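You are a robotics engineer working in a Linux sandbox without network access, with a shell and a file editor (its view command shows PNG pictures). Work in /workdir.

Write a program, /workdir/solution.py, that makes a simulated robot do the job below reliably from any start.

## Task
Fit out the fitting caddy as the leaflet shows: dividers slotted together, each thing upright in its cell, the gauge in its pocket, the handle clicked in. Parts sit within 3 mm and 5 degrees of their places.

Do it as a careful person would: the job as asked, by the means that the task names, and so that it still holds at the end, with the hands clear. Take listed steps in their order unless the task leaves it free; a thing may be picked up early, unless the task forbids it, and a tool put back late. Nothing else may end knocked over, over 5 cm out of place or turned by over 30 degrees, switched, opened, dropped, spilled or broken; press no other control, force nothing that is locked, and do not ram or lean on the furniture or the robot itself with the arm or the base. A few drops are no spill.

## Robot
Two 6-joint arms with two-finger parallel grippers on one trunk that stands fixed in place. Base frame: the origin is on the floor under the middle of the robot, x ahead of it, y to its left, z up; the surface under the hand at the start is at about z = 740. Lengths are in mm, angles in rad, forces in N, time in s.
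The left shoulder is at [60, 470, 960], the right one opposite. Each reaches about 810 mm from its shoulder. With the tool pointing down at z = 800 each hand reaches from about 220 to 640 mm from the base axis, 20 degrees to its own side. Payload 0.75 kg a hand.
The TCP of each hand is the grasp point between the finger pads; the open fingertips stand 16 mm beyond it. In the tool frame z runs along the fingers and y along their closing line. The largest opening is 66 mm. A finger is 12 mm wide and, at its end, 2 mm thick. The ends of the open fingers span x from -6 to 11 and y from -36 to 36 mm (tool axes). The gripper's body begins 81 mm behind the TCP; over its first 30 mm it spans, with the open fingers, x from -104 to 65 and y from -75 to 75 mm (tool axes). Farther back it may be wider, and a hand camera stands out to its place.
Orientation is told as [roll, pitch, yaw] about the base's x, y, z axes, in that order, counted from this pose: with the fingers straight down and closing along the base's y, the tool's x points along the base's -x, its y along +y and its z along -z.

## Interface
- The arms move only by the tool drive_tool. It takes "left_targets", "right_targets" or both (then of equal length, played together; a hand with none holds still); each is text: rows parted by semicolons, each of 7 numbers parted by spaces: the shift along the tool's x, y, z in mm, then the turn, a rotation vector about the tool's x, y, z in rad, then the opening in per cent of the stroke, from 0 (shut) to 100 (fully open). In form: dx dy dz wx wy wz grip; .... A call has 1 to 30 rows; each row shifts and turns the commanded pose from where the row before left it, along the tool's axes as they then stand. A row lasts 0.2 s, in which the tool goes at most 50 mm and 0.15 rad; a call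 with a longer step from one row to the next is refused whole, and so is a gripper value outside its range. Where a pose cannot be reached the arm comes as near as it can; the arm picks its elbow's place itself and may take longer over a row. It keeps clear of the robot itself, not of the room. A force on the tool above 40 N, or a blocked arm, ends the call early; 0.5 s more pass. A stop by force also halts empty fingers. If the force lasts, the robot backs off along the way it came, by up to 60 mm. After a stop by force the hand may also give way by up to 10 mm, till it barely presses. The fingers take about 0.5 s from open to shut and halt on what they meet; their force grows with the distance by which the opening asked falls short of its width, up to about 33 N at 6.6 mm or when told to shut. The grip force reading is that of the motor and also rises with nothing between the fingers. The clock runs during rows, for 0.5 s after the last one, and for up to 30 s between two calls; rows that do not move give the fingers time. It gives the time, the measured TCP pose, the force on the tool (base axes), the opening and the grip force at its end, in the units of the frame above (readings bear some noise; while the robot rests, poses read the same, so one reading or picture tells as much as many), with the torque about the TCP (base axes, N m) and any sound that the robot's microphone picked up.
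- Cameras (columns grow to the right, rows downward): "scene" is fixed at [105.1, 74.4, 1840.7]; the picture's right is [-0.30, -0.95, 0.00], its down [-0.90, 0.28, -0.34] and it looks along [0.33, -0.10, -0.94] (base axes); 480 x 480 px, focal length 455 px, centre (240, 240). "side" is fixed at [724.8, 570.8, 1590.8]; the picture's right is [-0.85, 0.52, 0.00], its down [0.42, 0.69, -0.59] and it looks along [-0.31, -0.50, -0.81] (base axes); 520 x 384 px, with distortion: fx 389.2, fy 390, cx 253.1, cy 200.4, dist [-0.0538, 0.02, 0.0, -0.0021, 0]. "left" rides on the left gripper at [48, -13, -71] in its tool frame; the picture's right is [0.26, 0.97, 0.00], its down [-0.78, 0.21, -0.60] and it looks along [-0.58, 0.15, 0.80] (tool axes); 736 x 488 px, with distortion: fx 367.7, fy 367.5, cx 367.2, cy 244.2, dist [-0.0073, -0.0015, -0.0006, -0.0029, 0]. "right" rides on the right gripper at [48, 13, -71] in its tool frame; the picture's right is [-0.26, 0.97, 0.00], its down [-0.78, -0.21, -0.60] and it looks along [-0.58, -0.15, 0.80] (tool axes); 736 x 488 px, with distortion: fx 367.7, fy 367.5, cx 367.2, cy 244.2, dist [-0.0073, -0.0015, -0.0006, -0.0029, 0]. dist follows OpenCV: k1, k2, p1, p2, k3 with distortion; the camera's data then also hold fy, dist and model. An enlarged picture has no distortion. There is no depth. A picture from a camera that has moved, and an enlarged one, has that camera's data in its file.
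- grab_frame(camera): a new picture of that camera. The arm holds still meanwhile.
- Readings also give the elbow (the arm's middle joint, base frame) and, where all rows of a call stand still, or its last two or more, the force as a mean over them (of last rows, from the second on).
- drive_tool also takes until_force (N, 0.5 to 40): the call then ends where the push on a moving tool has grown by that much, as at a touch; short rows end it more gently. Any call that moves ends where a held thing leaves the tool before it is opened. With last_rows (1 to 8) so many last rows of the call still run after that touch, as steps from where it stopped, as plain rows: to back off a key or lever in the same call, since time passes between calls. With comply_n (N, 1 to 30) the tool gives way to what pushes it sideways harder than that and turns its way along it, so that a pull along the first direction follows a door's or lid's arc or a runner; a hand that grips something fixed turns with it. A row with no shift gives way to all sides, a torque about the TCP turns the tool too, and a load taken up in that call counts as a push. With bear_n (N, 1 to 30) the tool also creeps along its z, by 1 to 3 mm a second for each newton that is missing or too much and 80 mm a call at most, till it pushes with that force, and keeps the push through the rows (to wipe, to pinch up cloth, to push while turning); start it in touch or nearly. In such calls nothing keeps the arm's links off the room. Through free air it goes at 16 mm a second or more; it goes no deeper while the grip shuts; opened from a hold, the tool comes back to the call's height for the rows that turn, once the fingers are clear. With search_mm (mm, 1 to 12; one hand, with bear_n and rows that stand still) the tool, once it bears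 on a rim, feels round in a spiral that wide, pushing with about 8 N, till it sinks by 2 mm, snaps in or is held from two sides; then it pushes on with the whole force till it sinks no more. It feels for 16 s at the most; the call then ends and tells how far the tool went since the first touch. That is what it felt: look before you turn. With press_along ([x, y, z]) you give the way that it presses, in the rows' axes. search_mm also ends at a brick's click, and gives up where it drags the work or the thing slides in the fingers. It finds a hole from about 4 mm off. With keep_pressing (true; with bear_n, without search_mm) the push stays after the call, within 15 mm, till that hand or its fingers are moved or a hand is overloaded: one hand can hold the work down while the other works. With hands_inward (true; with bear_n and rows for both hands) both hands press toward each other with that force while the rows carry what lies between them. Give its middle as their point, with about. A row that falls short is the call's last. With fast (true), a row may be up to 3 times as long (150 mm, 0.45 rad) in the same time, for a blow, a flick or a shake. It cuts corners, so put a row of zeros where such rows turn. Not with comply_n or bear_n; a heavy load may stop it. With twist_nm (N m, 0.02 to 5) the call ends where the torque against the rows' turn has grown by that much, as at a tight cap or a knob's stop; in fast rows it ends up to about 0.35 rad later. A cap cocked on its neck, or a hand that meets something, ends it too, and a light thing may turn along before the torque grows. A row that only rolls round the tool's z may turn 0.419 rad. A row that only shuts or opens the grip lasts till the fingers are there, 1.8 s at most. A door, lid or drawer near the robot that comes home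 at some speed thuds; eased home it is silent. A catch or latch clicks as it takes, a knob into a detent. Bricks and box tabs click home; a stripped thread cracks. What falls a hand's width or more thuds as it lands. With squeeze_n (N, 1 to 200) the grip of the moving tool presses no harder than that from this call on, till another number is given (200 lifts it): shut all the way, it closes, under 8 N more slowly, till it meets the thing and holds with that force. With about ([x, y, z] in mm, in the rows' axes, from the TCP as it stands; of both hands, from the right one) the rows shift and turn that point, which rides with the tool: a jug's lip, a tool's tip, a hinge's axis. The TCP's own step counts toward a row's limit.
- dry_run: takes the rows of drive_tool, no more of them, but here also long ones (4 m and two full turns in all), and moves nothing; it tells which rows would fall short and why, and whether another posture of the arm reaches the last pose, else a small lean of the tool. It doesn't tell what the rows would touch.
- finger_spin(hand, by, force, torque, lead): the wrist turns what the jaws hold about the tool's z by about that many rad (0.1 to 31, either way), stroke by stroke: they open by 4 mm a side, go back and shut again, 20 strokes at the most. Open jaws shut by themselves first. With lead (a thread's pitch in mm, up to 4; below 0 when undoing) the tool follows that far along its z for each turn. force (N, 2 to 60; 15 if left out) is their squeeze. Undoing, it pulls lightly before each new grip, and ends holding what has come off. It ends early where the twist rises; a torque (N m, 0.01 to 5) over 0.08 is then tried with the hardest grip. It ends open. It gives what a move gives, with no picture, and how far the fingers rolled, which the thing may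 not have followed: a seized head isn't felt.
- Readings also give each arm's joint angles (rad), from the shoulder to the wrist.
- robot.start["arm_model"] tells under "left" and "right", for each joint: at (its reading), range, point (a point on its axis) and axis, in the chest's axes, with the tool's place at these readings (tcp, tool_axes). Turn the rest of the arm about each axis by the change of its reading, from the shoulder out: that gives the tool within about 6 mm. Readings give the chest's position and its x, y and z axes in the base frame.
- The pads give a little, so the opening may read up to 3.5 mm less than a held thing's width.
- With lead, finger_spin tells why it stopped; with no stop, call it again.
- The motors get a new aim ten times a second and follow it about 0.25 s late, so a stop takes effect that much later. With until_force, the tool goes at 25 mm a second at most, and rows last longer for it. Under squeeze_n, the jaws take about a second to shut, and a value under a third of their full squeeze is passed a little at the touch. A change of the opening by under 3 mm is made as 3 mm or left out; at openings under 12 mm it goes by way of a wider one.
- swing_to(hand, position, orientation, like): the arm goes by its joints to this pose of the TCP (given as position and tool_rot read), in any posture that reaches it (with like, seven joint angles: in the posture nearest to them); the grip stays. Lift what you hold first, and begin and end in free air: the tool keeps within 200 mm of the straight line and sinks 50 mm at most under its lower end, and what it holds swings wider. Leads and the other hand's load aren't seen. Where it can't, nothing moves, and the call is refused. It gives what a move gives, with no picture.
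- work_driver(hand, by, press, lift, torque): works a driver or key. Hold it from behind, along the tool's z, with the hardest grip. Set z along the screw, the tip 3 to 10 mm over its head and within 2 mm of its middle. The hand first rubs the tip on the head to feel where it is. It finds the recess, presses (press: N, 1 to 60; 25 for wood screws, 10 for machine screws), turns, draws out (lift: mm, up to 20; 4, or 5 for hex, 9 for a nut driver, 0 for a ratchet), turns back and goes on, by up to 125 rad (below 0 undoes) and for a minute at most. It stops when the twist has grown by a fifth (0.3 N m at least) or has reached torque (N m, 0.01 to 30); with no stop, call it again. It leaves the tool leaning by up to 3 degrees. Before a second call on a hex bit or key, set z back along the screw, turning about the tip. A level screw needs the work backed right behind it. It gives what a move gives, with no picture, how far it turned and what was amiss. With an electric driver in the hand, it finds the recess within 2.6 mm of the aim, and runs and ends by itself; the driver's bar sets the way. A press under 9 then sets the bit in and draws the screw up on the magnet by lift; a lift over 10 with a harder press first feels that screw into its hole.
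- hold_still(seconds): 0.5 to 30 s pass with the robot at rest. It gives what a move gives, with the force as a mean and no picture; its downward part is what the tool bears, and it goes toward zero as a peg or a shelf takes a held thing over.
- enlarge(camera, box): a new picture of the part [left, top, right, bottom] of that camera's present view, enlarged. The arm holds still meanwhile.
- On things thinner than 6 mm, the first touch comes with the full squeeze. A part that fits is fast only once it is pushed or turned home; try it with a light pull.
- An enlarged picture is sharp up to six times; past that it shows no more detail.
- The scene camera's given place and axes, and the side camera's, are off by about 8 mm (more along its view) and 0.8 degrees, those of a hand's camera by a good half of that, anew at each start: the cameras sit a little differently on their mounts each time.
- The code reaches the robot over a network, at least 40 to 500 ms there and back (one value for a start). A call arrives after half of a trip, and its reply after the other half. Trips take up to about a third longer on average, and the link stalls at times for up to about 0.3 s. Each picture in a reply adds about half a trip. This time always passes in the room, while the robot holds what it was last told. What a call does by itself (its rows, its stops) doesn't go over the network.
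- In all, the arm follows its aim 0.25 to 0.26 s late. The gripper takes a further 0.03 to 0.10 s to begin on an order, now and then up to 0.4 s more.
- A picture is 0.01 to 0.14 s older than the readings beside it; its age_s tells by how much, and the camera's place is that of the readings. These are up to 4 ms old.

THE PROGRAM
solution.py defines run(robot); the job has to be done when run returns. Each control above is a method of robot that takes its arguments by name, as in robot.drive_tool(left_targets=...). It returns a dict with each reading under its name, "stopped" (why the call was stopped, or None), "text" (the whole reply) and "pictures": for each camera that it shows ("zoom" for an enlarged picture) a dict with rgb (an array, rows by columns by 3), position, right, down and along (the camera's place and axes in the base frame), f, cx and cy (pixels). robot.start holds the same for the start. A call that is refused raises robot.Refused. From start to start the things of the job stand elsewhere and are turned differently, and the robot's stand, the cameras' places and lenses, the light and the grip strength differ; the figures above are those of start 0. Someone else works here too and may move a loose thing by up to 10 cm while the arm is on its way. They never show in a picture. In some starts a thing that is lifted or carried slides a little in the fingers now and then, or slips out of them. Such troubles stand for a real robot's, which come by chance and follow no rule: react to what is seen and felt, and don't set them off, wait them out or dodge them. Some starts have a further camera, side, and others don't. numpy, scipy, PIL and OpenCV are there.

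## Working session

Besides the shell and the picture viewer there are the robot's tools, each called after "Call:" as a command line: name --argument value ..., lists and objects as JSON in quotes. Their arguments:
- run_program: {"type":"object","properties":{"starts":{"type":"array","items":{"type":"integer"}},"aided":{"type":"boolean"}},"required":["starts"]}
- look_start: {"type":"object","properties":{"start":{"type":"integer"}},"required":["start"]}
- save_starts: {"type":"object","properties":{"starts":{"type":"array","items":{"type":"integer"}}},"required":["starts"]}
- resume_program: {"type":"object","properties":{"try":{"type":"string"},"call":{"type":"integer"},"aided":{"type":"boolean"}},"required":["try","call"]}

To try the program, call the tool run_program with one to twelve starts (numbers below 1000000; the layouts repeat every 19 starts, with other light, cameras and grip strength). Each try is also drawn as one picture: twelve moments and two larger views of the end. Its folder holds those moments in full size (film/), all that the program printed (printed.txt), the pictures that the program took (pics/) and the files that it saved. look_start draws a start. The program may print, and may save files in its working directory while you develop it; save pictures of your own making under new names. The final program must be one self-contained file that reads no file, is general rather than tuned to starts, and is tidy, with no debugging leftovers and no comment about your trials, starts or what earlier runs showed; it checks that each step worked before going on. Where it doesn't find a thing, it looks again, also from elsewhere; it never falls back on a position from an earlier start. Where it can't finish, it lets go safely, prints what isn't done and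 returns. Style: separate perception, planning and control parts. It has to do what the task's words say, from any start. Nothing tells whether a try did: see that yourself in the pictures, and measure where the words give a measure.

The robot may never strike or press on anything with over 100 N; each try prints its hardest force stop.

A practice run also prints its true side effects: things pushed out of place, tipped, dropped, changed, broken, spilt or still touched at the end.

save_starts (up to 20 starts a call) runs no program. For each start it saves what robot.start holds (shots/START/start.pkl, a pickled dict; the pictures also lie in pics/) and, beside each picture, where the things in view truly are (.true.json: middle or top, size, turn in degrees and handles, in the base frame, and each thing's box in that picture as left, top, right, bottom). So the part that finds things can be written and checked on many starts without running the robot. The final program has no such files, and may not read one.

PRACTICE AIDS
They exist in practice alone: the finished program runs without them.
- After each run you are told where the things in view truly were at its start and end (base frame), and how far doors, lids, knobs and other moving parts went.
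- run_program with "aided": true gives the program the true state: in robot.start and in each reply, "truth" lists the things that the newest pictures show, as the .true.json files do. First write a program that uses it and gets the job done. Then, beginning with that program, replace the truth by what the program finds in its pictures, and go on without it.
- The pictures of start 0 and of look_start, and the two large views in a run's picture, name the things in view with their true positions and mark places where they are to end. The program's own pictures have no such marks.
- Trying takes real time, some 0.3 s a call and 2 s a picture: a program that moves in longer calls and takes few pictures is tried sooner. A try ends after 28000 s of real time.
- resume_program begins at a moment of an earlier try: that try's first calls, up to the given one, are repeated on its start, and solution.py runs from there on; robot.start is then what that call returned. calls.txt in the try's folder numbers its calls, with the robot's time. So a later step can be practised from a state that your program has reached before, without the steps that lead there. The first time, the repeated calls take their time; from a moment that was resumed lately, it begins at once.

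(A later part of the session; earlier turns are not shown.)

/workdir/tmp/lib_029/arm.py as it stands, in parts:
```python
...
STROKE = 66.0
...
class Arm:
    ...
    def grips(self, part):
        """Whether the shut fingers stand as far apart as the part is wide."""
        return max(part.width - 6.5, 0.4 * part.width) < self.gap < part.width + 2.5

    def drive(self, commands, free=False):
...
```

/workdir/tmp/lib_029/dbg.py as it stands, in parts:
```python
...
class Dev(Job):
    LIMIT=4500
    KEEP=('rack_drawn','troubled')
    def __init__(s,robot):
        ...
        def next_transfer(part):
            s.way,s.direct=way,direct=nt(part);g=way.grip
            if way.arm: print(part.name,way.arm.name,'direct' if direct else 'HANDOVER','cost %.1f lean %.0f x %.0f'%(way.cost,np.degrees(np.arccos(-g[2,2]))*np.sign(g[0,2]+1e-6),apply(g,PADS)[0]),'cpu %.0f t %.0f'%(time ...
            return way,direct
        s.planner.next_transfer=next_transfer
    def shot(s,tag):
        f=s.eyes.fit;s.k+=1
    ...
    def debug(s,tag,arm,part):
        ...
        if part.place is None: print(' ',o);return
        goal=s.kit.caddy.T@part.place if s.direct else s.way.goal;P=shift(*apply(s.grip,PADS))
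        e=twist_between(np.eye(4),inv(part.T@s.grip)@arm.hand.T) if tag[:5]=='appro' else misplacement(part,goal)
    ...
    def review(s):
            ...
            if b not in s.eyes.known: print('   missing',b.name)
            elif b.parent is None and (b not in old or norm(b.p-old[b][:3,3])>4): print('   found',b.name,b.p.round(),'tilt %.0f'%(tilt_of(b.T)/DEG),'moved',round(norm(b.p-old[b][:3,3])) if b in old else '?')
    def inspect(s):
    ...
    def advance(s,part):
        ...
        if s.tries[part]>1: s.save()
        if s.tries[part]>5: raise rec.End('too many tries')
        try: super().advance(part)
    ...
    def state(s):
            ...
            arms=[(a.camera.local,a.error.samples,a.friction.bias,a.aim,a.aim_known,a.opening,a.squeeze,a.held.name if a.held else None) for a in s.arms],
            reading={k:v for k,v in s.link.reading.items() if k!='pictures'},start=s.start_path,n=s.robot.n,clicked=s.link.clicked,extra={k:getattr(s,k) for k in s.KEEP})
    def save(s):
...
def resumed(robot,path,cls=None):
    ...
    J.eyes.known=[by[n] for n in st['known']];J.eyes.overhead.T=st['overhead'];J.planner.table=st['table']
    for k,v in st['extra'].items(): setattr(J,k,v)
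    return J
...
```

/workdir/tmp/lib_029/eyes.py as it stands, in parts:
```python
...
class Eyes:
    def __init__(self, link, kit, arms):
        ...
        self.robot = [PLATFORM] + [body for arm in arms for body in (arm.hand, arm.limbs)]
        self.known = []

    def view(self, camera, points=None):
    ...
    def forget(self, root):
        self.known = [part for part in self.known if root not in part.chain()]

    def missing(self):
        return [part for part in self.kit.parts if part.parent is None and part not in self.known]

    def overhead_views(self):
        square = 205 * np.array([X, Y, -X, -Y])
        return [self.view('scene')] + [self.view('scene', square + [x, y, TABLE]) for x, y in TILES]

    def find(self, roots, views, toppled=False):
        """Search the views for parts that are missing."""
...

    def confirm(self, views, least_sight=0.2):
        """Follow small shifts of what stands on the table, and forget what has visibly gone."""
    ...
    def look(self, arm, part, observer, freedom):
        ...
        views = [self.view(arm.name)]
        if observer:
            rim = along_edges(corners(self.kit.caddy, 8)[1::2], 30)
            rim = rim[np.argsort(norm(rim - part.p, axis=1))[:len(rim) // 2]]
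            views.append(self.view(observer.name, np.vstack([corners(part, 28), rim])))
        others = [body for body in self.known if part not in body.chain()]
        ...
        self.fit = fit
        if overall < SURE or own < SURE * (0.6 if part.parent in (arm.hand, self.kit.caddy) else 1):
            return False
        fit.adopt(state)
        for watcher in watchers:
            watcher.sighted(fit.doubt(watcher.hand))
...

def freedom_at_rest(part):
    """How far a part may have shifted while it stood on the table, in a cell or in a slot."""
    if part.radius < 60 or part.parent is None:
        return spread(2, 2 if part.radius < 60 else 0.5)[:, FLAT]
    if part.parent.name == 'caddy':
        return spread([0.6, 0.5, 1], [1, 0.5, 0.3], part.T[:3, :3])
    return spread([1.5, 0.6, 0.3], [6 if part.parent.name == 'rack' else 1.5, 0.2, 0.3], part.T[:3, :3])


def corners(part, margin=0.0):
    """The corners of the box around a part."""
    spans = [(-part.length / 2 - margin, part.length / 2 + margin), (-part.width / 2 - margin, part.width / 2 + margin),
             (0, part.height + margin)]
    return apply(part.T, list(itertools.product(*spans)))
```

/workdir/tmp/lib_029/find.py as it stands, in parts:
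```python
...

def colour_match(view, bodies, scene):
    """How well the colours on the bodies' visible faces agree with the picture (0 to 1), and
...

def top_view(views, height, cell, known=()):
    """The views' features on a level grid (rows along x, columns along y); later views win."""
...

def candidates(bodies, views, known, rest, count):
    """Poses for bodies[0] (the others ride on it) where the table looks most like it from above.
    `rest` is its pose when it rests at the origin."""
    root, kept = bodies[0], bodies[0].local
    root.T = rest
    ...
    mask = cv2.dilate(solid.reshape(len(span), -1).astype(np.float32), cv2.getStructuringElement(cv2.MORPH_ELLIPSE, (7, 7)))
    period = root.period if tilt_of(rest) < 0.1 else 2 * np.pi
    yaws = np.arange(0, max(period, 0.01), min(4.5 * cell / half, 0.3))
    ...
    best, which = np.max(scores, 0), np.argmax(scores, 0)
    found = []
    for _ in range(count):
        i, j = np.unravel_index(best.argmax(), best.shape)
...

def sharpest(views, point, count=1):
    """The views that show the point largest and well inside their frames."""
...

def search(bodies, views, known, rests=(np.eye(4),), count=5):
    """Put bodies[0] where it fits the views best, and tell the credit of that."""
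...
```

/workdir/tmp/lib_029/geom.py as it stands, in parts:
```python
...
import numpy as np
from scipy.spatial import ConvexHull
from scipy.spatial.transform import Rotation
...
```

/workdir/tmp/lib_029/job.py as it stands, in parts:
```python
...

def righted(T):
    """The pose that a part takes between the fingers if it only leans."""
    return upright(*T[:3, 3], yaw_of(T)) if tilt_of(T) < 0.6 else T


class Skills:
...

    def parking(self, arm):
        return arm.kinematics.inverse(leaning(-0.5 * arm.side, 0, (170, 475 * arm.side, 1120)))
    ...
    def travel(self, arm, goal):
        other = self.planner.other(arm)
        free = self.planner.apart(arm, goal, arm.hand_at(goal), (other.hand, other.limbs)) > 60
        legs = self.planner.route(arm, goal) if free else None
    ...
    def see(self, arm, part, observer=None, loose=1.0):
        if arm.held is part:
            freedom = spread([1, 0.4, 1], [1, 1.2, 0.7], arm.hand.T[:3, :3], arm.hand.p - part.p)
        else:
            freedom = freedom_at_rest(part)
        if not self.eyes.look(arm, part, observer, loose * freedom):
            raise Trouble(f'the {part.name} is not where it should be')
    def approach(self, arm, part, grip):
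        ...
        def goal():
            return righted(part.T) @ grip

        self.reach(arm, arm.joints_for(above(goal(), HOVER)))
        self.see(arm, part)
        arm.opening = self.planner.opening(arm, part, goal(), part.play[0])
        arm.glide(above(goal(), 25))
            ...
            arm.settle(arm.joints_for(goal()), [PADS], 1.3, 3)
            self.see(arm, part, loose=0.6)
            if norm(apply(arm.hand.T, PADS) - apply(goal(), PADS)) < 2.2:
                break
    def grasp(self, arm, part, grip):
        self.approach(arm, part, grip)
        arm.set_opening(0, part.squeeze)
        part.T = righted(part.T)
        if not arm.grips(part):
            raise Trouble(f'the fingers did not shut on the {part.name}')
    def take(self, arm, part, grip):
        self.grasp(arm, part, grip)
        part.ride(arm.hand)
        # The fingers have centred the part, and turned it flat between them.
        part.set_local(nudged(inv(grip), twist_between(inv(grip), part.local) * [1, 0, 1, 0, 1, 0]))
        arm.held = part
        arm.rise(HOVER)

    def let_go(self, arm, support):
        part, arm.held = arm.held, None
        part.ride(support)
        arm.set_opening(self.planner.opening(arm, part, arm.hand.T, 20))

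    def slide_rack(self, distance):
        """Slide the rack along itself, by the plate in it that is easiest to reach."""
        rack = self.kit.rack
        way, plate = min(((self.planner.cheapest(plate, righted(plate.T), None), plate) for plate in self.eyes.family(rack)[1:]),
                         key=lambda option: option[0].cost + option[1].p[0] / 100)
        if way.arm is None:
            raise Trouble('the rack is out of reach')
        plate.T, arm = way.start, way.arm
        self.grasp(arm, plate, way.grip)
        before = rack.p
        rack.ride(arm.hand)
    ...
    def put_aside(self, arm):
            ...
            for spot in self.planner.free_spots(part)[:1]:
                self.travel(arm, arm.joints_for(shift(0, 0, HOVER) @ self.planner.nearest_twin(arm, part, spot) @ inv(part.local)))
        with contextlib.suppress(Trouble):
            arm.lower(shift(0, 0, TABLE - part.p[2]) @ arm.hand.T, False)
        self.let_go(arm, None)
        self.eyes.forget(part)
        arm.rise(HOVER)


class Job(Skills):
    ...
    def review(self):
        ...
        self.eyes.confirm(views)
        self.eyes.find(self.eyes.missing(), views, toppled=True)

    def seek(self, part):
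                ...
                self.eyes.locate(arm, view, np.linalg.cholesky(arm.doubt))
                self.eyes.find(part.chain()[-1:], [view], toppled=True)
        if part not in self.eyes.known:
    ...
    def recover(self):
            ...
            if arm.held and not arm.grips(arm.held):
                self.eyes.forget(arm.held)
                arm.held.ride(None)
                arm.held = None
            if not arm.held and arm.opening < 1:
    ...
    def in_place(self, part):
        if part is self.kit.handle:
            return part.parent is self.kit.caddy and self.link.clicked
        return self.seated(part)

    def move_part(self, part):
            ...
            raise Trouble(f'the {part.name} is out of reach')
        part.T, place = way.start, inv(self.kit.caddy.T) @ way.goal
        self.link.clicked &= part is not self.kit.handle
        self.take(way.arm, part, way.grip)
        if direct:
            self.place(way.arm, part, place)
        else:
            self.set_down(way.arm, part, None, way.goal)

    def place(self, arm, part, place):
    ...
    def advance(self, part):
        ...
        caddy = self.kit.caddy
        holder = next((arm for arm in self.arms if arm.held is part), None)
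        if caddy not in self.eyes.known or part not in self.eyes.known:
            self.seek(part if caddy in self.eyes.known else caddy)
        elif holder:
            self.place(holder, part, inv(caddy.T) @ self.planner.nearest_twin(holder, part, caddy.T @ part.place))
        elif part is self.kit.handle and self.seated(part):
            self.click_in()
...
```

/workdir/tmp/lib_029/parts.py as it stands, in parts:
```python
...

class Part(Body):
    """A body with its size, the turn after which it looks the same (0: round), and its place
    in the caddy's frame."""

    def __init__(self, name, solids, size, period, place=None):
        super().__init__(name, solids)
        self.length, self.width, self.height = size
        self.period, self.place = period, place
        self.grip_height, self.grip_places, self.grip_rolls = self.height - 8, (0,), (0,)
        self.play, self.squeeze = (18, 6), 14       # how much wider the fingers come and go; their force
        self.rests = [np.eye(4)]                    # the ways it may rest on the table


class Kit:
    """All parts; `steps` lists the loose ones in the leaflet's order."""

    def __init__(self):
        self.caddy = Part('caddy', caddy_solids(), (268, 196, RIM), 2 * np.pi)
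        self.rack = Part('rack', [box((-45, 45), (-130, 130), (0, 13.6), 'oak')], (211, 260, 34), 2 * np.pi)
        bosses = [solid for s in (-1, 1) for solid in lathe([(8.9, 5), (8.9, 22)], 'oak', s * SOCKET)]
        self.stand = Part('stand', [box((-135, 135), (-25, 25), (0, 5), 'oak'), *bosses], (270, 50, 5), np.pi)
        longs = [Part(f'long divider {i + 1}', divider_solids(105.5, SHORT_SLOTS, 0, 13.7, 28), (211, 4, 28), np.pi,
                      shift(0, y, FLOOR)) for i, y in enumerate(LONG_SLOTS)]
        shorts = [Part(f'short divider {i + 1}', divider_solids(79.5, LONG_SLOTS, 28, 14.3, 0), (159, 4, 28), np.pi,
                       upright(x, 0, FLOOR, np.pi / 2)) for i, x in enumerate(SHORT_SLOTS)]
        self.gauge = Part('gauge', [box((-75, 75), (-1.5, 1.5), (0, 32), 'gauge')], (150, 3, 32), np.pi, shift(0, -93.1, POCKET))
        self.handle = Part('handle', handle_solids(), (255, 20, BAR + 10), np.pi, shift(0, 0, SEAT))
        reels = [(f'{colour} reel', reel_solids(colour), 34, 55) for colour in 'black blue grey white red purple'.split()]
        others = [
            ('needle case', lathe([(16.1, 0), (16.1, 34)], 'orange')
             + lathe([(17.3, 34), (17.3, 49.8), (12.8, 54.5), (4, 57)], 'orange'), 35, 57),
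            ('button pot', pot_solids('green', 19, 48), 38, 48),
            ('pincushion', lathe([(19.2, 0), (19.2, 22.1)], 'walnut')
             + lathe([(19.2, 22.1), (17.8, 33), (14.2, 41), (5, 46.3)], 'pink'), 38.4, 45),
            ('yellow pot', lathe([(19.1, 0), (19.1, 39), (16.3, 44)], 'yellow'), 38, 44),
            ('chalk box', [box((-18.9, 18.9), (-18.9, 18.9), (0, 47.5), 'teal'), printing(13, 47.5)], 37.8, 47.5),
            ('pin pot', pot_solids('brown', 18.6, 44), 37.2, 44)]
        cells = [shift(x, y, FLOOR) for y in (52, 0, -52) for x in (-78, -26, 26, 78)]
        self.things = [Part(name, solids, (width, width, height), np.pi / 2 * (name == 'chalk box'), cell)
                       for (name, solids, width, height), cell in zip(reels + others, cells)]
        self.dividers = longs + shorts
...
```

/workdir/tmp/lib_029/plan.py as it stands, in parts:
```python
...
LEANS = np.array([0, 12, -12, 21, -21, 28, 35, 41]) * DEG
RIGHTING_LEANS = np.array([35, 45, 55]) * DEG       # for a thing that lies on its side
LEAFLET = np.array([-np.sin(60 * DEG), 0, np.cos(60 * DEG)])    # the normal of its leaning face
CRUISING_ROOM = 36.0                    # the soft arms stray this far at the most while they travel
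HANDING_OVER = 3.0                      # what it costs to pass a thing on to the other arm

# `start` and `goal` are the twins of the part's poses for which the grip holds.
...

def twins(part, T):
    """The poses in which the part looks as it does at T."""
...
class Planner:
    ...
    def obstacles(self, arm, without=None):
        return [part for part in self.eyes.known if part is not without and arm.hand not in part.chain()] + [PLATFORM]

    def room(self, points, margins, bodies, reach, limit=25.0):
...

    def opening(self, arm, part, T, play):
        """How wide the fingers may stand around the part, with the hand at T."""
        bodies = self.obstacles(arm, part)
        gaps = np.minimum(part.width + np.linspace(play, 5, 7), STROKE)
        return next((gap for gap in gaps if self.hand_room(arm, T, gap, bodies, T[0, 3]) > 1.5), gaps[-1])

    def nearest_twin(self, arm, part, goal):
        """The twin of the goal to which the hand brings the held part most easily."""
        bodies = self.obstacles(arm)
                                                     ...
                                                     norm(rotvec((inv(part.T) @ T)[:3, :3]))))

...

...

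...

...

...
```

```bash
cd /workdir
cat > /tmp/e1.py <<'E'
import sys;sys.path.insert(0,'/workdir/tmp')
from ed import *
sub('geom.py','from scipy.spatial import ConvexHull','from scipy.optimize import linear_sum_assignment, linprog\nfrom scipy.spatial import ConvexHull')
span('parts.py','class Part(Body):',None,'''class Part(Body):
    """A body with its size, the turn after which it looks the same (0: round), and its place
    in the caddy's frame."""

    def __init__(self, name, solids, size, period, place=None):
        super().__init__(name, solids)
        self.length, self.width, self.height = size
        self.period, self.place = period, place
        self.rests = [np.eye(4)]                    # the ways it may rest on the table
        self.homes = []                             # the (support, pose) of each place that can hold it
        self.grip_height, self.grip_places, self.grip_rolls, self.grip_depths = self.height - 8, (0,), (0,), (0,)
        self.play, self.squeeze = (18, 6), 14       # how much wider the fingers come and go; their force

    def breadth(self, hand):
        """How wide it is between the fingers of a hand that has this pose in its frame."""
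        return self.width


class Thing(Part):
    """What stands in a cell."""

    def __init__(self, name, colour, solids, width, height, grip_depth, grip_height=None, period=0.0):
        super().__init__(name, solids, (width, width, height), period)
        self.colour = colour
        self.rests.append(pose(turn(Y * np.pi / 2), (-height / 2, 0, width / 2)))
        self.grip_height, self.grip_depths = grip_height or self.grip_height, (grip_depth, 0)


class Slotted(Part):
    """What goes in by its two ends, which lie `tip` from its middle. The first end is set down
    `setback` short of its place, and gropes along and across its slot by `groping`."""

    def __init__(self, name, solids, size, place, tip, setback, groping):
        super().__init__(name, solids, size, np.pi, place)
        self.tip, self.setback, self.groping = tip, setback, groping
        self.rests = [pose(turn(X * np.pi / 2), (0, self.height / 2, self.width / 2))]
        self.squeeze = 200


class Plate(Slotted):
    def __init__(self, name, solids, size, place, grip_places, setback=1.5, groping=1.5):
        super().__init__(name, solids, size, place, size[0] / 2, setback, (0, groping))
        self.grip_places, self.play = grip_places, (32, 12)
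        self.grip_ends = np.outer([self.tip - 25, self.tip - 10], [1, -1]).ravel()

    def breadth(self, hand):
        return self.height if abs(hand[2, 1]) > 0.7 else self.width


class Handle(Slotted):
    def __init__(self):
        super().__init__('handle', handle_solids(), (255, 20, BAR + 10), shift(0, 0, SEAT), SOCKET, 0.0, (2.2, 2.2))
        self.grip_height, self.grip_depths, self.grip_ends, self.play = BAR, (9, 0), (30, -30), (26, 20)
        self.grip_rolls = np.array([0, 15, -15, 30, -30, 42, -42, 54, -54]) * DEG


def make_things():
    """The things in the order of their cells. Those with domes are gripped below these."""
    needle_case = lathe([(16.1, 0), (16.1, 34)], 'orange') + lathe([(17.3, 34), (17.3, 49.8), (12.8, 54.5), (4, 57)], 'orange')
    pincushion = lathe([(19.2, 0), (19.2, 22.1)], 'walnut') + lathe([(19.2, 22.1), (17.8, 33), (14.2, 41), (5, 46.3)], 'pink')
    chalk_box = [box((-18.9, 18.9), (-18.9, 18.9), (0, 47.5), 'teal'), printing(13, 47.5)]
    return [*(Thing(f'{colour} reel', colour, reel_solids(colour), 34, 55, 6)
              for colour in ('black', 'blue', 'grey', 'white', 'red', 'purple')),
            Thing('needle case', 'orange', needle_case, 35, 57, 5, grip_height=45),
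            Thing('button pot', 'green', pot_solids('green', 19, 48), 38, 48, 4),
            Thing('pincushion', 'pink', pincushion, 38.4, 45, 5, grip_height=34),
            Thing('yellow pot', 'yellow', lathe([(19.1, 0), (19.1, 39), (16.3, 44)], 'yellow'), 38, 44, 3),
            Thing('chalk box', 'teal', chalk_box, 37.8, 47.5, 3, period=np.pi / 2),
            Thing('pin pot', 'brown', pot_solids('brown', 18.6, 44), 37.2, 44, 2)]


class Kit:
    """All parts; `steps` lists the loose ones in the leaflet's order."""

    def __init__(self):
        self.caddy = Part('caddy', caddy_solids(), (268, 196, RIM), 2 * np.pi)
        self.rack = Part('rack', [box((-45, 45), (-130, 130), (0, 13.6), 'oak')], (211, 260, 34), 2 * np.pi)
        bosses = [solid for s in (-1, 1) for solid in lathe([(8.9, 5), (8.9, 22)], 'oak', s * SOCKET)]
        self.stand = Part('stand', [box((-135, 135), (-25, 25), (0, 5), 'oak'), *bosses], (270, 50, 5), np.pi)
        longs = [Plate(f'long divider {i + 1}', divider_solids(105.5, SHORT_SLOTS, 0, 13.7, 28), (211, 4, 28),
                       shift(0, y, FLOOR), (-15, -36, 15)) for i, y in enumerate(LONG_SLOTS)]
        shorts = [Plate(f'short divider {i + 1}', divider_solids(79.5, LONG_SLOTS, 28, 14.3, 0), (159, 4, 28),
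                        upright(x, 0, FLOOR, np.pi / 2), (0, -48)) for i, x in enumerate(SHORT_SLOTS)]
        self.gauge = Plate('gauge', [box((-75, 75), (-1.5, 1.5), (0, 32), 'gauge')], (150, 3, 32),
                           shift(0, -93.1, POCKET), (0, -25), 4.0, 2.5)
        self.dividers, self.things, self.handle = longs + shorts, make_things(), Handle()
        self.steps = self.dividers + self.things + [self.gauge, self.handle]
        self.parts = [self.caddy, self.rack, self.stand] + self.steps

        cells = [shift(x, y, FLOOR) for y in (52, 0, -52) for x in (-78, -26, 26, 78)]
        for thing, cell in zip(self.things, cells):
            thing.place, thing.homes = cell, [(self.caddy, cell) for cell in cells]
        slots = [shift(0, y, 6) for y in range(-105, 106, 42)]
        for plate, slot in zip([self.gauge, shorts[0], longs[0], shorts[1], shorts[2], longs[1]], slots):
            plate.parent, plate.local = self.rack, slot
            plate.homes = [(self.rack, slot) for slot in slots] + [(self.caddy, plate.place)]
        self.handle.parent, self.handle.local = self.stand, shift(0, 0, 5)
        self.handle.homes = [(self.stand, self.handle.local), (self.caddy, self.handle.place)]


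def corners(part, margin=0.0):
    """The corners of the box around a part."""
    spans = [(-part.length / 2 - margin, part.length / 2 + margin), (-part.width / 2 - margin, part.width / 2 + margin),
             (0, part.height + margin)]
    return apply(part.T, list(itertools.product(*spans)))


def lying(T):
    return tilt_of(T) > 1
''')
# ---- find
span('find.py','def colour_match(','def top_view(','''def faces_seen(view, bodies, scene):
    """Samples of the bodies' faces that are in sight: the features found on them, their materials
    and normals, and the share of all samples that they make up."""
    centres = np.concatenate([apply(b.T, b.centres) for b in bodies])
    reach = np.concatenate([b.radii for b in bodies]) * view.focal[0] / norm(centres - view.p, axis=1)
    pixels = view.project(centres)
    low, high = (pixels - reach[:, None]).min(0), (pixels + reach[:, None]).max(0)
    grid = low + np.random.default_rng(0).random((900 if bodies[0].radius < 60 else 4000, 2)) * (high - low)
    rays = view.rays(grid)
    depth, normal, material, _ = cast(bodies, view.p, rays)
    on = np.flatnonzero(np.isfinite(depth) & (material != 'print'))
    seen = on[view.shows(grid[on], 0) & (cast(scene, view.p, rays[on])[0] > depth[on] - 0.5)]
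    found = view.image[grid[seen, 1].astype(int), grid[seen, 0].astype(int)] - view.tint()
    return found, material[seen], normal[seen], len(seen) / max(len(on), 1)


def colour_match(view, bodies, scene):
    """How well the colours on the bodies' visible faces agree with the picture (0 to 1), and
    the share of their faces that is in sight."""
    found, material, normal, sight = faces_seen(view, bodies, scene)
    if len(found) < 12:
        return 0.0, 0.0
    matches = []
    for glare in (0, 0.15, 0.35):
        expected = looks(material, normal, glare)
        error, vivid = found - expected, norm(expected[:, 1:] - TABLE_LOOK[1:], axis=1)
        misfit = (error[:, 0] / (0.55 - 0.3 * normal[:, 2].clip(0))) ** 2 + (norm(error[:, 1:], axis=1) / (0.09 + 0.25 * vivid)) ** 2
        matches.append(np.exp(-0.5 * misfit).mean() * (1 - glare / 2))
    return max(matches), sight


def shade_of(thing, view, scene):
    """The features found on the faces that should have the thing's own colour and look upward."""
    found, material, normal, _ = faces_seen(view, [thing], scene)
    chosen = (material == thing.colour) & (normal[:, 2] > 0.8)
    return np.median(found[chosen], axis=0) if chosen.sum() > 8 else features(COLOURS[thing.colour])


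''')
span('find.py','def candidates(','    root, kept','''def candidates(bodies, views, known, rest, count=5):
    """Poses for bodies[0] (the others ride on it) where the table looks most like it from above.
    `rest` is its pose when it rests at the origin; what is `known` is left out of the views."""
''')
sub('find.py',"period = root.period if tilt_of(rest) < 0.1 else 2 * np.pi","period = 2 * np.pi if lying(rest) else root.period")
span('find.py','    found = []\n','def sharpest(','''    half_turns, found = (0, np.pi) if period > np.pi else (0,), []
    while len(found) < count and best.max() > 0.3:
        i, j = np.unravel_index(best.argmax(), best.shape)
        found += [upright(*(AREA[0] + cell * np.array([i, j])), TABLE, yaws[which[i, j]] + yaw) @ rest for yaw in half_turns]
        cv2.circle(best, (int(j), int(i)), int(min(0.6 * half, 35) / cell), -1, -1)
    return found


def lay(part, supports, eye):
    """Raise and tilt the part until it rests on the table and the supports, staying on the line
    of sight from the eye; tell by how much it rose."""
    def surface(bodies, side):
        far = centre + side * 1e5 * Z
        rays = unit(centre + grid - far)
        return far[2] + cast(bodies, far, rays)[0] * rays[:, 2]

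    centre, span = apply(part.T, part.centre), np.arange(-part.radius, part.radius, 3.0)
    grid = np.array(list(itertools.product(span, span, [0])))
    sunk = np.maximum(surface(supports, 1), TABLE) - surface([part], -1)
    under = np.isfinite(sunk)
    middle = grid[under].mean(0)
    slope_x, slope_y, rise = linprog(Z, -(grid[under] - middle + Z), -sunk[under], bounds=[(-0.5, 0.5)] * 2 + [(None, None)]).x
    pivot, sight = centre + middle, eye - centre
    part.T = pose(turn([slope_y, -slope_x, 0]), pivot + rise * sight / sight[2]) @ shift(*-pivot) @ part.T
    return rise


''')
span('find.py','def search(',None,'''def freedom_at_rest(part):
    """How far a part may have shifted while it stood on the table, in a cell or in a slot."""
    lever = part.T[:3, :3] @ part.centre
    if lying(part.T):
        return spread([2, 2, 1], np.array([60, 60, 100]) / part.radius, lever=lever)
    if part.radius < 60 or part.parent is None:
        return spread(2, 2 if part.radius < 60 else 0.5)[:, FLAT]
    if part.parent.name == 'caddy':
        return spread([0.6, 0.5, 1], [1, 0.5, 0.3], part.T[:3, :3])
    return spread([1.5, 0.6, 0.3], [6 if part.parent.name == 'rack' else 1.5, 0.2, 0.3], part.T[:3, :3])


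def try_out(bodies, views, known):
    """Fit bodies[0] to the views from where it roughly is, and tell the credit of that."""
    root = bodies[0]
    chosen = sharpest(views, apply(root.T, root.centre), 1 + (root.radius > 60))
    loose = spread(4 + root.radius / 30, 8 if root.radius < 60 else 2.5, lever=root.T[:3, :3] @ root.centre)[:, FLAT]
    freedom = 1.5 * freedom_at_rest(root) if root.parent else loose
    return credit(Fit(chosen, bodies, bodies + known, {root: freedom}).explore().refine(), bodies)
''')
# ---- eyes
span('eyes.py','def freedom_at_rest(',None,'')
sub('eyes.py','''        self.known = []
''','''        self.known = []                             # the parts whose places are known
        self.measured = set()                       # those of them that a hand's camera has seen there
        self.shades = {}                            # the colour that each thing was found to have
        self.refuted = collections.defaultdict(list)    # poses at which a close look missed a part
''','''        self.known = [part for part in self.known if root not in part.chain()]
''','''        self.known = [part for part in self.known if root not in part.chain()]
        self.measured.discard(root)
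        root.ride(None)

    def refute(self, part):
        self.refuted[part].append(corners(part))
        self.forget(part)
''','''        square = 205 * np.array([X, Y, -X, -Y])
        return [self.view('scene')] + [self.view('scene', square + [x, y, TABLE]) for x, y in TILES]
''','''        square = np.array(list(itertools.product((-180, 180), (-195, 195), [TABLE + 25])))
        return [self.view('scene')] + [self.view('scene', square + [x, y, 0]) for x, y in TILES]
''')
span('eyes.py','    def find(','    def confirm(','''    def guesses(self, bodies, views, dropped):
        """Put bodies[0] in turn at each place where it may be. One that may have been dropped can
        also lie on its side, rest on other parts, or sit in any free place that is made for it."""
        root, ground = bodies[0], [part for part in self.known if part.parent or part.place is None]
        loose = [part for part in self.known if part not in ground]
        fallen = dropped and root in self.kit.steps
        for rest, on_top in itertools.product(root.rests if fallen else root.rests[:1], range(1 + fallen)):
            for root.T in candidates(bodies, views, loose if on_top else self.known, rest):
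                if not fallen or lay(root, ground, views[0].p) > 3 or not on_top:
                    yield
        for support, place in root.homes * fallen:
            taken = [norm((part.local - place)[:3, 3] * [1, 1, 3]) < 10 for part in self.family(support)[1:]]
            if support in self.known and not any(taken):
                root.parent, root.local = support, place
                yield

    def find(self, roots, views, dropped=False):
        """Search the views for parts that are missing."""
        for root in roots:
            bodies, trials = [root] + [part for part in self.kit.steps if part.parent is root], [(0.0, None, root.T)]
            for _ in self.guesses(bodies, views, dropped):
                sure = try_out(bodies, views, self.known)
                doubts = sum(norm(corners(root)[:, None] - old, axis=2).min(1).max() < 14 for old in self.refuted[root])
                trials.append((sure * 0.7 ** doubts, root.parent, root.local))
            sure, root.parent, root.local = max(trials, key=lambda trial: trial[0])
            if sure < SURE:
                root.ride(None)
                continue
            self.known += bodies
            if root in self.kit.things:
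                self.shades[root] = shade_of(root, sharpest(views, root.p)[0], self.known)
        self.tell_apart()

    def tell_apart(self):
        """Reels differ by their colours alone: share out those on the table among the names, all at once."""
        reels = [thing for thing in self.kit.things if 'reel' in thing.name and thing.parent is None]
        found = [(reel.T, self.shades[reel]) for reel in reels if reel in self.known]
        misfits = [[norm(shade - features(COLOURS[reel.colour])) ** 2 for reel in reels] for _, shade in found]
        self.known = [part for part in self.known if part not in reels]
        for i, j in zip(*linear_sum_assignment(np.reshape(misfits, (len(found), len(reels))))):
            reels[j].T, self.shades[reels[j]] = found[i]
            self.known.append(reels[j])

''')
sub('eyes.py','''        if observer:
            rim =''','''        handed = observer is not None and observer.held is part
        if handed:
            views.append(self.view(observer.name))
        elif observer:
            rim =''','''            if observer:
                fit.explore([observer.hand], others)
            fit.explore([arm.hand]).explore([part]).refine()
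''','''            if handed:
                fit.explore([arm.hand], others).explore([observer.hand], [part])
            elif observer:
                fit.explore([observer.hand], others)
            fit.explore([arm.hand]).explore([part]).refine()
''','''        if overall < SURE or own < SURE * (0.6 if part.parent in (arm.hand, self.kit.caddy) else 1):
            return False
        fit.adopt(state)
''','''        if overall < SURE or own < SURE * (0.6 if handed or part.parent in (arm.hand, self.kit.caddy) else 1):
            return False
        fit.adopt(state)
        self.measured.add(part)
''')
sub('arm.py','''        return max(part.width - 6.5, 0.4 * part.width) < self.gap < part.width + 2.5
''','''        width = part.breadth(inv(part.T) @ self.hand.T)
        return max(width - 6.5, 0.4 * width) < self.gap < width + 2.5
''')
E
python /tmp/e1.py; tail -c 300 lib/eyes.py
```

```text
       return [part for part in inside if part in self.kit.things and presence(fit, part) < 0.6 * SURE]


def presence(fit, part):
    """How sure it is that the part is there: by its edges, or where those are faint, by its colours too."""
    return max(fit.support(part)[0], credit(fit, [part]))
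```

```bash
cd /workdir; cat > /tmp/e2.py <<'E'
import sys;sys.path.insert(0,'/workdir/tmp')
from ed import *
sub('find.py','''    slope_x, slope_y, rise = linprog(Z, -(grid[under] - middle + Z), -sunk[under], bounds=[(-0.5, 0.5)] * 2 + [(None, None)]).x
''','''    # Its weight is shared out over the highest ground; the prices of that balance are its slopes and its rise.
    balance = linprog(-sunk[under], A_eq=(grid[under] - middle + Z).T, b_eq=Z, bounds=(0, 20 / under.sum()))
    slope_x, slope_y, rise = np.clip(-balance.eqlin.marginals, -0.5, [0.5, 0.5, 60])
''')
sub('eyes.py','''            for root.T in candidates(bodies, views, loose if on_top else self.known, rest):
''','''            for T in candidates(bodies, views, loose if on_top else self.known, rest):
                root.T = T
''')
# ---- plan
sub('plan.py','''RIGHTING_LEANS = np.array([35, 45, 55]) * DEG       # for a thing that lies on its side
''','''MEETING_PLACES = [upright(x, y, TABLE + 215, yaw * DEG)         # where one hand may hold a part out to the other
                  for x in (310, 380) for y in (-90, 0, 90) for yaw in range(0, 360, 30)]
''','''HANDING_OVER = 3.0                      # what it costs to pass a thing on to the other arm
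''','''HANDING_OVER = 3.0                      # what it costs to pass a thing on by way of the table
''','''def twins(part, T):''','''def sideways(part, hand):
    """Whether a hand with this pose comes at the part from its side, as when it lay on the table."""
    z = (inv(part.T) @ hand)[:3, 2]
    return abs(z[2]) < 0.45 * (1 if part.radius < 60 else abs(z[1])) or part.radius < 60 and z[2] > 0


def twins(part, T):''')
span('plan.py','    def opening(','    def astride(','''    def opening(self, arm, part, T, play):
        """How wide the fingers may stand around the part, with the hand at T."""
        bodies = self.obstacles(arm, part)
        gaps = np.minimum(part.breadth(inv(part.T) @ T) + np.linspace(play, 5, 7), STROKE)
        return next((gap for gap in gaps if self.hand_room(arm, T, gap, bodies, T[0, 3]) > 1.5), gaps[-1])

    def nearest_twin(self, arm, part, goal):
        """The twin of the goal to which the hand brings the held part most easily, if it can."""
        bodies = self.obstacles(arm)
        cost, _, twin = min(((self.pose_cost(arm, T @ inv(part.local), part.width + part.play[1], bodies),
                              norm(rotvec((inv(part.T) @ T)[:3, :3])), T) for T in twins(part, goal)), key=lambda option: option[:2])
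        return twin if np.isfinite(cost) else None

''')
print(open('/workdir/lib/plan.py').read().count('righted'))
E
python /tmp/e2.py
```

```text
0
```

```bash
cd /workdir; cat > /tmp/e3.py <<'E'
import sys;sys.path.insert(0,'/workdir/tmp')
from ed import *
span('plan.py','def sideways(','def twins(','')
sub('parts.py','''        self.grip_height, self.grip_places, self.grip_rolls, self.grip_depths = self.height - 8, (0,), (0,), (0,)
''','''        self.grip_height, self.grip_places, self.grip_rolls, self.grip_depths = self.height - 8, (0,), (0,), (0,)
        self.side_grips = []                        # the (x, z, yaw) at which it is picked up when it lies
''','''        self.grip_height, self.grip_depths = grip_height or self.grip_height, (grip_depth, 0)
''','''        self.grip_height, self.grip_depths = grip_height or self.grip_height, (grip_depth, 0)
        self.side_grips = [(0, 11, np.pi / 2), (0, 11, -np.pi / 2)]
''','''        self.grip_ends = np.outer([self.tip - 25, self.tip - 10], [1, -1]).ravel()
''','''        ends = np.outer([self.tip - 25, self.tip - 9], [1, -1]).ravel()
        self.side_grips = list(itertools.product(ends, [self.height / 2], (0, np.pi)))
''','''        self.grip_height, self.grip_depths, self.grip_ends, self.play = BAR, (9, 0), (30, -30), (26, 20)
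''','''        self.grip_height, self.grip_depths, self.play = BAR, (9, 0), (26, 20)
        self.side_grips = list(itertools.product((30, -30), [BAR], (0, np.pi)))
''')
span('plan.py','    def grips(','    def cheapest(','''    def grips(self, part, places):
        """Poses of the hand in the frame of the upright part, each with its cost."""
        return [((np.hypot(lean, roll) / (25 * DEG)) ** 2 + abs(x) / 40 + 1.5 * (depth < max(part.grip_depths)),
                 pose(turn(X * roll), (x, 0, part.grip_height)) @ leaning(0, lean) @ shift(0, 0, depth))
                for lean, x, roll, depth in itertools.product(LEANS, places, part.grip_rolls, part.grip_depths)]

    def side_grips(self, part):
        """The same for a part that lies; the fingertips stop just above what it lies on."""
        options = []
        for (x, z, yaw), lean in itertools.product(part.side_grips, LEANS):
            hand = leaning(yaw, lean)
            hand[2, 3] -= apply(hand, hand_points(STROKE, 1)[0])[:, 2].min() + min(part.width / 2 - 2, 12)
            options.append(((lean / (20 * DEG)) ** 2 + abs(x) / 40, pose(turn(X * np.pi / 2), (x, 0, z)) @ hand))
        return options

    def easiest(self, arm, part, T, grip, play, bodies):
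        """The twin of the pose T at which the grip is least awkward, with its cost first."""
        return min(((self.pose_cost(arm, twin @ grip, part.breadth(grip) + play, bodies), twin) for twin in twins(part, T)),
                   key=lambda option: option[0])

    def transfer(self, arm, part, start, goal, bound=np.inf):
        """The best way, if any costs less than the bound, for this arm to bring the part from the
        start to the goal (None: only to take hold of it)."""
        bodies, best = self.obstacles(arm, part), Transfer(bound, None, None, None, None)
        cramped = part.parent is self.kit.caddy or lying(start)
        stops = [(start, part.play[int(cramped)])] + [(goal, part.play[1])] * (goal is not None)
        grips = self.side_grips(part) if lying(start) else self.grips(part, part.grip_places)
        for cost, grip in sorted(grips, key=lambda option: option[0]):
            ends = [None, None]
            for k, (T, play) in reversed(list(enumerate(stops))):
                if cost < best.cost:
                    extra, ends[k] = self.easiest(arm, part, T, grip, play, bodies)
                    cost += extra
            if cost < best.cost:
                best = Transfer(cost, arm, grip, *ends)
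        return best

''')
span('plan.py','    def next_transfer(','        if part in self.kit.things and','''    def next_transfer(self, part):
        """Straight to the part's place (True); else to a spot on the table where it is taken anew,
        or, for a part that lies, only into the air."""
        if lying(part.T):
            return self.cheapest(part, part.T, None), False
        goal = self.kit.caddy.T @ part.place
        best, direct = self.cheapest(part, part.T, goal), True
''')
sub('plan.py','''    def rack_slide(''','''    def onward_grips(self, giver, part):
        """The best grips for the other hand on a part that the giver holds. If that hand can't bring it to
        its place either, it is to keep out at one end, so that the giver can take the part back."""
        taker, options = self.other(giver), []
        bodies, holder = self.obstacles(giver), Body('hand', giver.hand.solids, inv(part.local))
        points, margins = hand_points(round(min(part.width + part.play[0], STROKE)), taker.side)
        for cost, grip in self.grips(part, {*part.grip_places, *(x for x, _, _ in part.side_grips)}):
            onward = self.easiest(taker, part, self.kit.caddy.T @ part.place, grip, part.play[1], bodies)[0]
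            if round(apply(grip, PADS)[0]) not in part.grip_places and part is not self.kit.handle:
                onward = np.inf
            cost += min(onward, 30 - min(abs(apply(grip, -100 * Z)[0]), 110) / 8)
            for twin in twins(part, np.eye(4)):
                room = (holder.distance(apply(twin @ grip, points)) - margins).min()
                if room > 2:
                    options.append((cost + (8 / room) ** 2, twin, grip))
        return sorted(options, key=lambda option: option[0])[:80]

    def meeting(self, giver, part):
        """Where the giver best holds the part out (as `goal`), and how the other hand takes it there
        (`start` is the twin, in the part's frame, for which the grip holds)."""
        taker, bodies, best = self.other(giver), self.obstacles(giver), Transfer(np.inf, None, None, None, None)
        options = self.onward_grips(giver, part)
        for place in MEETING_PLACES:
            T = place @ shift(0, 0, -part.grip_height)
            hand = T @ inv(part.local)
            holding = self.pose_cost(giver, hand, giver.gap, bodies)
            for cost, twin, grip in options:
                if holding + cost >= best.cost:
                    break
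                taking = T @ twin @ grip
                cost += holding + self.pose_cost(taker, taking, STROKE, bodies)
                if cost < best.cost:
                    limbs = Body('arm', giver.limb_solids(giver.joints_for(hand)))
                    if self.apart(taker, taker.joints_for(taking), taking, [limbs]) > 50:
                        best = Transfer(cost, taker, grip, twin, T)
        return best

    def rack_slide(''','''        return [part for part in self.eyes.known if part is not without and arm.hand not in part.chain()] + [PLATFORM]
''','''        parts = [part for part in self.eyes.known if part is not without and arm.hand not in part.chain()]
        return parts + [PLATFORM] + [self.other(arm).hand] * (self.other(arm).held is not None)
''')
# ---- job
sub('job.py','''def righted(T):
    """The pose that a part takes between the fingers if it only leans."""
    return upright(*T[:3, 3], yaw_of(T)) if tilt_of(T) < 0.6 else T
''','''def righted(part):
    """The pose that a part takes between the fingers if it only leans."""
    held = part.parent is not None and not isinstance(part.parent, Part)
    return part.T if held or lying(part.T) else upright(*part.p, yaw_of(part.T))
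''','''        free = self.planner.apart(''','''        free = other.held or self.planner.apart(''',
'''        if arm.held is part:
            freedom = spread([1, 0.4, 1], [1, 1.2, 0.7], arm.hand.T[:3, :3], arm.hand.p - part.p)
        else:
            freedom = freedom_at_rest(part)
''','''        if self.holder(part):
            hand = part.parent
            freedom = spread([1, 0.4, 1], [1, 1.2, 0.7], hand.T[:3, :3], hand.p - part.p)
        else:
            freedom = freedom_at_rest(part)
''','''    def parking(self, arm):''','''    def holder(self, part):
        return next((arm for arm in self.arms if arm.held is part), None)

    def parking(self, arm):''',
'''            return righted(part.T) @ grip

        self.reach(arm, arm.joints_for(above(goal(), HOVER)))
        self.see(arm, part)
''','''            return righted(part) @ grip

        giver = self.holder(part)
        self.reach(arm, arm.joints_for(above(goal(), HOVER)))
        try:
            self.see(arm, part, giver, 2.0 if giver else 1.0)
        except Trouble:
            if not giver:
                self.eyes.refute(part)
            raise
''','''            self.see(arm, part, loose=0.6)
''','''            self.see(arm, part, giver, 0.6)
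''','''        arm.set_opening(0, part.squeeze)
        part.T = righted(part.T)
''','''        if lying(part.T) and isinstance(part, Plate):
            arm.glide(shift(0, 0, -5) @ arm.hand.T, 2.0, False)     # till the fingertips bear on what it lies on
        arm.set_opening(0, part.squeeze)
        part.T = righted(part)
''','''        self.grasp(arm, part, grip)
        part.ride(arm.hand)
''','''        giver = self.holder(part)
        self.grasp(arm, part, grip)
        part.ride(arm.hand)
''','''        arm.held = part
        arm.rise(HOVER)
''','''        arm.held = part
        if giver:
            giver.held = None
            giver.set_opening(giver.gap + 20)
            giver.glide(giver.hand.T @ shift(0, 0, -60))
        else:
            arm.rise(HOVER)

    def hand_over(self, giver, part):
        """Hold the part out upright, and take it from above with the other hand; tell whether there is a way to."""
        way = self.planner.meeting(giver, part)
        if way.arm:
            self.travel(giver, giver.joints_for(way.goal @ inv(part.local)))
            part.T = part.T @ way.start
            self.take(way.arm, part, way.grip)
            self.park(giver)
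        return way.arm is not None
''','''self.planner.cheapest(plate, righted(plate.T), None)''','''self.planner.cheapest(plate, righted(plate), None)''',
'''                self.travel(arm, arm.joints_for(shift(0, 0, HOVER) @ self.planner.nearest_twin(arm, part, spot) @ inv(part.local)))
''','''                goals = (self.planner.nearest_twin(arm, part, spot @ rest) for rest in (np.eye(4), part.rests[-1]))
                for goal in [goal for goal in goals if goal is not None][:1]:
                    self.travel(arm, arm.joints_for(shift(0, 0, HOVER) @ goal @ inv(part.local)))
''','''shift(0, 0, TABLE - part.p[2]) @ arm.hand.T''','''shift(0, 0, TABLE - corners(part)[:, 2].min()) @ arm.hand.T''',
'tries=7','tries=9',
'''self.eyes.find(self.eyes.missing(), views, toppled=True)''','''self.eyes.find(self.eyes.missing(), views, dropped=True)''',
'''[view], toppled=True)''','''[view], dropped=True)''',
'''                self.eyes.forget(arm.held)
                arm.held.ride(None)
''','''                self.eyes.forget(arm.held)
''','''            return part.parent is self.kit.caddy and self.link.clicked
        return self.seated(part)
''','''            return part.parent is self.kit.caddy and self.link.clicked
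        return self.seated(part) and part in self.eyes.measured
''','''        part.T = righted(part.T)
        if part.parent is self.kit.rack:''','''        part.T = righted(part)
        if part.parent is self.kit.rack:''',
'''        part.T, place = way.start, inv(self.kit.caddy.T) @ way.goal
        self.link.clicked &= part is not self.kit.handle
        self.take(way.arm, part, way.grip)
        if direct:
            self.place(way.arm, part, place)
        else:
            self.set_down(way.arm, part, None, way.goal)
''','''        part.T, to_caddy = way.start, inv(self.kit.caddy.T)
        self.link.clicked &= part is not self.kit.handle
        self.take(way.arm, part, way.grip)
        if direct:
            self.place(way.arm, part, to_caddy @ way.goal)
        elif way.goal is not None:
            self.set_down(way.arm, part, None, way.goal)

    def carry_on(self, arm, part):
        """Bring a held part to its place; if this grip can't, pass it on or put it down."""
        caddy = self.kit.caddy
        goal = self.planner.nearest_twin(arm, part, caddy.T @ part.place)
        if goal is not None:
            self.place(arm, part, inv(caddy.T) @ goal)
        elif not self.hand_over(arm, part):
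            self.put_aside(arm)
''','''        holder = next((arm for arm in self.arms if arm.held is part), None)
        if caddy''','''        if caddy''','''        elif holder:
            self.place(holder, part, inv(caddy.T) @ self.planner.nearest_twin(holder, part, caddy.T @ part.place))
''','''        elif self.holder(part):
            self.carry_on(self.holder(part), part)
''','''            self.eyes.forget(part)
            part.ride(None)
''','''            self.eyes.forget(part)
''')
E
python /tmp/e3.py; grep -n "righted\|toppled" lib/*.py; cd lib; OMP_NUM_THREADS=1 python -c "import dbg"
```

```text
lib/job.py:19:def righted(part):
lib/job.py:73:            return righted(part) @ grip
lib/job.py:98:        part.T = righted(part)
lib/job.py:134:        way, plate = min(((self.planner.cheapest(plate, righted(plate), None), plate) for plate in self.eyes.family(rack)[1:]),
lib/job.py:366:        part.T = righted(part)
```

```bash
cd /workdir; cat > /tmp/e4.py <<'E'
import sys;sys.path.insert(0,'/workdir/tmp')
from ed import *
sub('plan.py','''            if round(apply(grip, PADS)[0]) not in part.grip_places and part is not self.kit.handle:
                onward = np.inf
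''','')
sub('find.py','int(min(0.6 * half, 35) / cell)','int((0.3 if lying(rest) else 0.6) * half / cell)')
sub('dbg.py',"KEEP=('rack_drawn','troubled')","KEEP=('rack_drawn','troubled');TRIES=7",
"if s.tries[part]>5:","if s.tries[part]>s.TRIES:",
"goal=s.kit.caddy.T@part.place if s.direct else s.way.goal;","goal=s.kit.caddy.T@part.place if s.direct or s.way.goal is None else s.way.goal;",
"""        s.planner.next_transfer=next_transfer
""","""        s.planner.next_transfer=next_transfer;mt=s.planner.meeting;g0=s.eyes.guesses
        def meeting(giver,part):
            t=time.time();w=mt(giver,part);s.direct=True
            print('MEETING',part.name,giver.name,'cost %.1f'%w.cost,*([w.goal[:3,3],'yaw %.0f'%(yaw_of(w.goal)/DEG),'pads',apply(w.start@w.grip,PADS).round(),'z',(w.start@w.grip)[:3,2]] if w.arm else []),'%.0fs'%(time.time()-t),flush=True)
            return w
        s.planner.meeting=meeting
""","'cost %.1f lean %.0f x %.0f'%(way.cost,np.degrees(np.arccos(-g[2,2]))*np.sign(g[0,2]+1e-6),apply(g,PADS)[0])",
"'cost %.1f lean %.0f'%(way.cost,np.degrees(np.arccos(-(way.start@g)[2,2]))*np.sign(g[0,2]+1e-6)),apply(g,PADS).round()",
"""            elif b.parent is None and (b not in old or norm(b.p-old[b][:3,3])>4): print('   found',b.name,b.p.round(),""",
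"""            elif b not in old or b.parent is None and norm(b.p-old[b][:3,3])>4: print('   found',b.name,b.parent and b.parent.name,b.p.round(),'x',b.T[:3,0],'z',b.T[:3,2],""",
"""            reading={k:v""","""            measured=[b.name for b in s.eyes.measured],shades={b.name:v for b,v in s.eyes.shades.items()},refuted={b.name:v for b,v in s.eyes.refuted.items()},
            reading={k:v""",
"""    for k,v in st['extra'].items()""","""    J.eyes.measured={by[n] for n in st.get('measured',st['known'])};J.eyes.shades={b:st.get('shades',{}).get(b.name,features(COLOURS[b.colour])) for b in J.kit.things};J.eyes.refuted.update({by[n]:v for n,v in st.get('refuted',{}).items()})
    for k,v in st['extra'].items()""")
E
python /tmp/e4.py
python - <<'E'
s=open('/workdir/tmp/mock.py').read()
s=s.replace("J.part.width if a.opening<1","J.part.breadth(inv(J.part.T)@T) if a.opening<1")
s=s.replace("        if loose==2 and arm.held","        s.eyes.measured.add(part)\n        if loose==2 and arm.held")
s=s.replace("way=s.way;s.out.append('%s%s%.0f/%.0f'%(way.arm.name[0],'' if s.direct else '>',np.degrees(np.arccos(-way.grip[2,2]))*np.sign(way.grip[0,2]+1e-6),way.cost))","way=s.way;s.out.append('%s%s%.0f/%.0f%s'%(arm.name[0],'' if s.direct else '>',np.degrees(np.arccos(-way.grip[2,2]))*np.sign(way.grip[0,2]+1e-6),way.cost,'s'*int(abs(apply(grip,PADS)[2]-part.grip_height)<.1 and part.grip_depths[0]>0)))")
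open('/workdir/tmp/mock.py','w').write(s)
E
cat > tmp/mock2.py <<'E'
"""lying parts, ideal robot"""
import sys;sys.path[:0]=['/workdir/lib','/workdir/tmp']
from mock import *
rng=np.random.default_rng(1)
for n in eval(sys.argv[1]):
    J=Mock(n);J.out=[];J.survey();J.eyes.glance=lambda:True;K=J.kit;print('== layout',n)
    for k,p in enumerate(K.steps):
        if k in eval(sys.argv[2]):
            J.eyes.forget(p);c=p.p
            if p in K.things: p.T=upright(*c[:2],TABLE,rng.uniform(0,6.3))@p.rests[-1]
            else:
                s=rng.choice([0,np.pi]);p.T=upright(*c[:2],TABLE,yaw_of(p.T)+s)@shift(0,-p.height/2-2,0)@p.rests[-1]
            r=lay(p,[K.rack,K.stand,K.caddy],p.p+1000*Z);J.eyes.known.append(p);J.out=[];t=time.time()
            print('--',p.name,'rise %.1f'%r,p.p.round(),p.T[:3,2])
            for i in range(4):
                if not J.in_place(p): J.advance(p)
            print('  ',' '.join(J.out),J.in_place(p),'%.0fs'%(time.time()-t),flush=True)
        p.ride(K.caddy);p.local=p.place;J.eyes.measured.add(p)
E
(OMP_NUM_THREADS=1 python tmp/mock2.py "[0,7]" "(0,2,3,4,6,13,15,17,18)" 2>&1 | cut -c1-200 | grep -v '^  #' > /tmp/m2.txt &) ; OMP_NUM_THREADS=1 python tmp/mock.py "[1,7,15]"; cat /tmp/m2.txt
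```

```text
Traceback (most recent call last):
  File "/workdir/tmp/mock2.py", line 6, in <module>
    J=Mock(n);J.out=[];J.survey();J.eyes.glance=lambda:True;K=J.kit;print('== layout',n)
                       ~~~~~~~~^^
  File "/workdir/tmp/mock.py", line 18, in survey
    mine=np.array([F[b.name][:2,3] for b in K.plates+K.things[:9]]);tr=np.array([P[norm(P-m,axis=1).argmin()] for m in mine-np.median([m-P[norm(P-m,axis=1).argmin()] for m in mine[6:]],0)])
                                            ^^^^^^^^
AttributeError: 'Kit' object has no attribute 'plates'Traceback (most recent call last):
  File "/workdir/tmp/mock.py", line 41, in <module>
    J=Mock(n);J.out=[];J.survey();t=time.time();J.eyes.glance=lambda:True;J.eyes.inspect=lambda w:(J.out.append('I%d'%len(w)),[])[1];J.inspect=lambda:Job.inspect(J)
                       ~~~~~~~~^^
  File "/workdir/tmp/mock.py", line 18, in survey
    mine=np.array([F[b.name][:2,3] for b in K.plates+K.things[:9]]);tr=np.array([P[norm(P-m,axis=1).argmin()] for m in mine-np.median([m-P[norm(P-m,axis=1).argmin()] for m in mine[6:]],0)])
                                            ^^^^^^^^
AttributeError: 'Kit' object has no attribute 'plates'
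```

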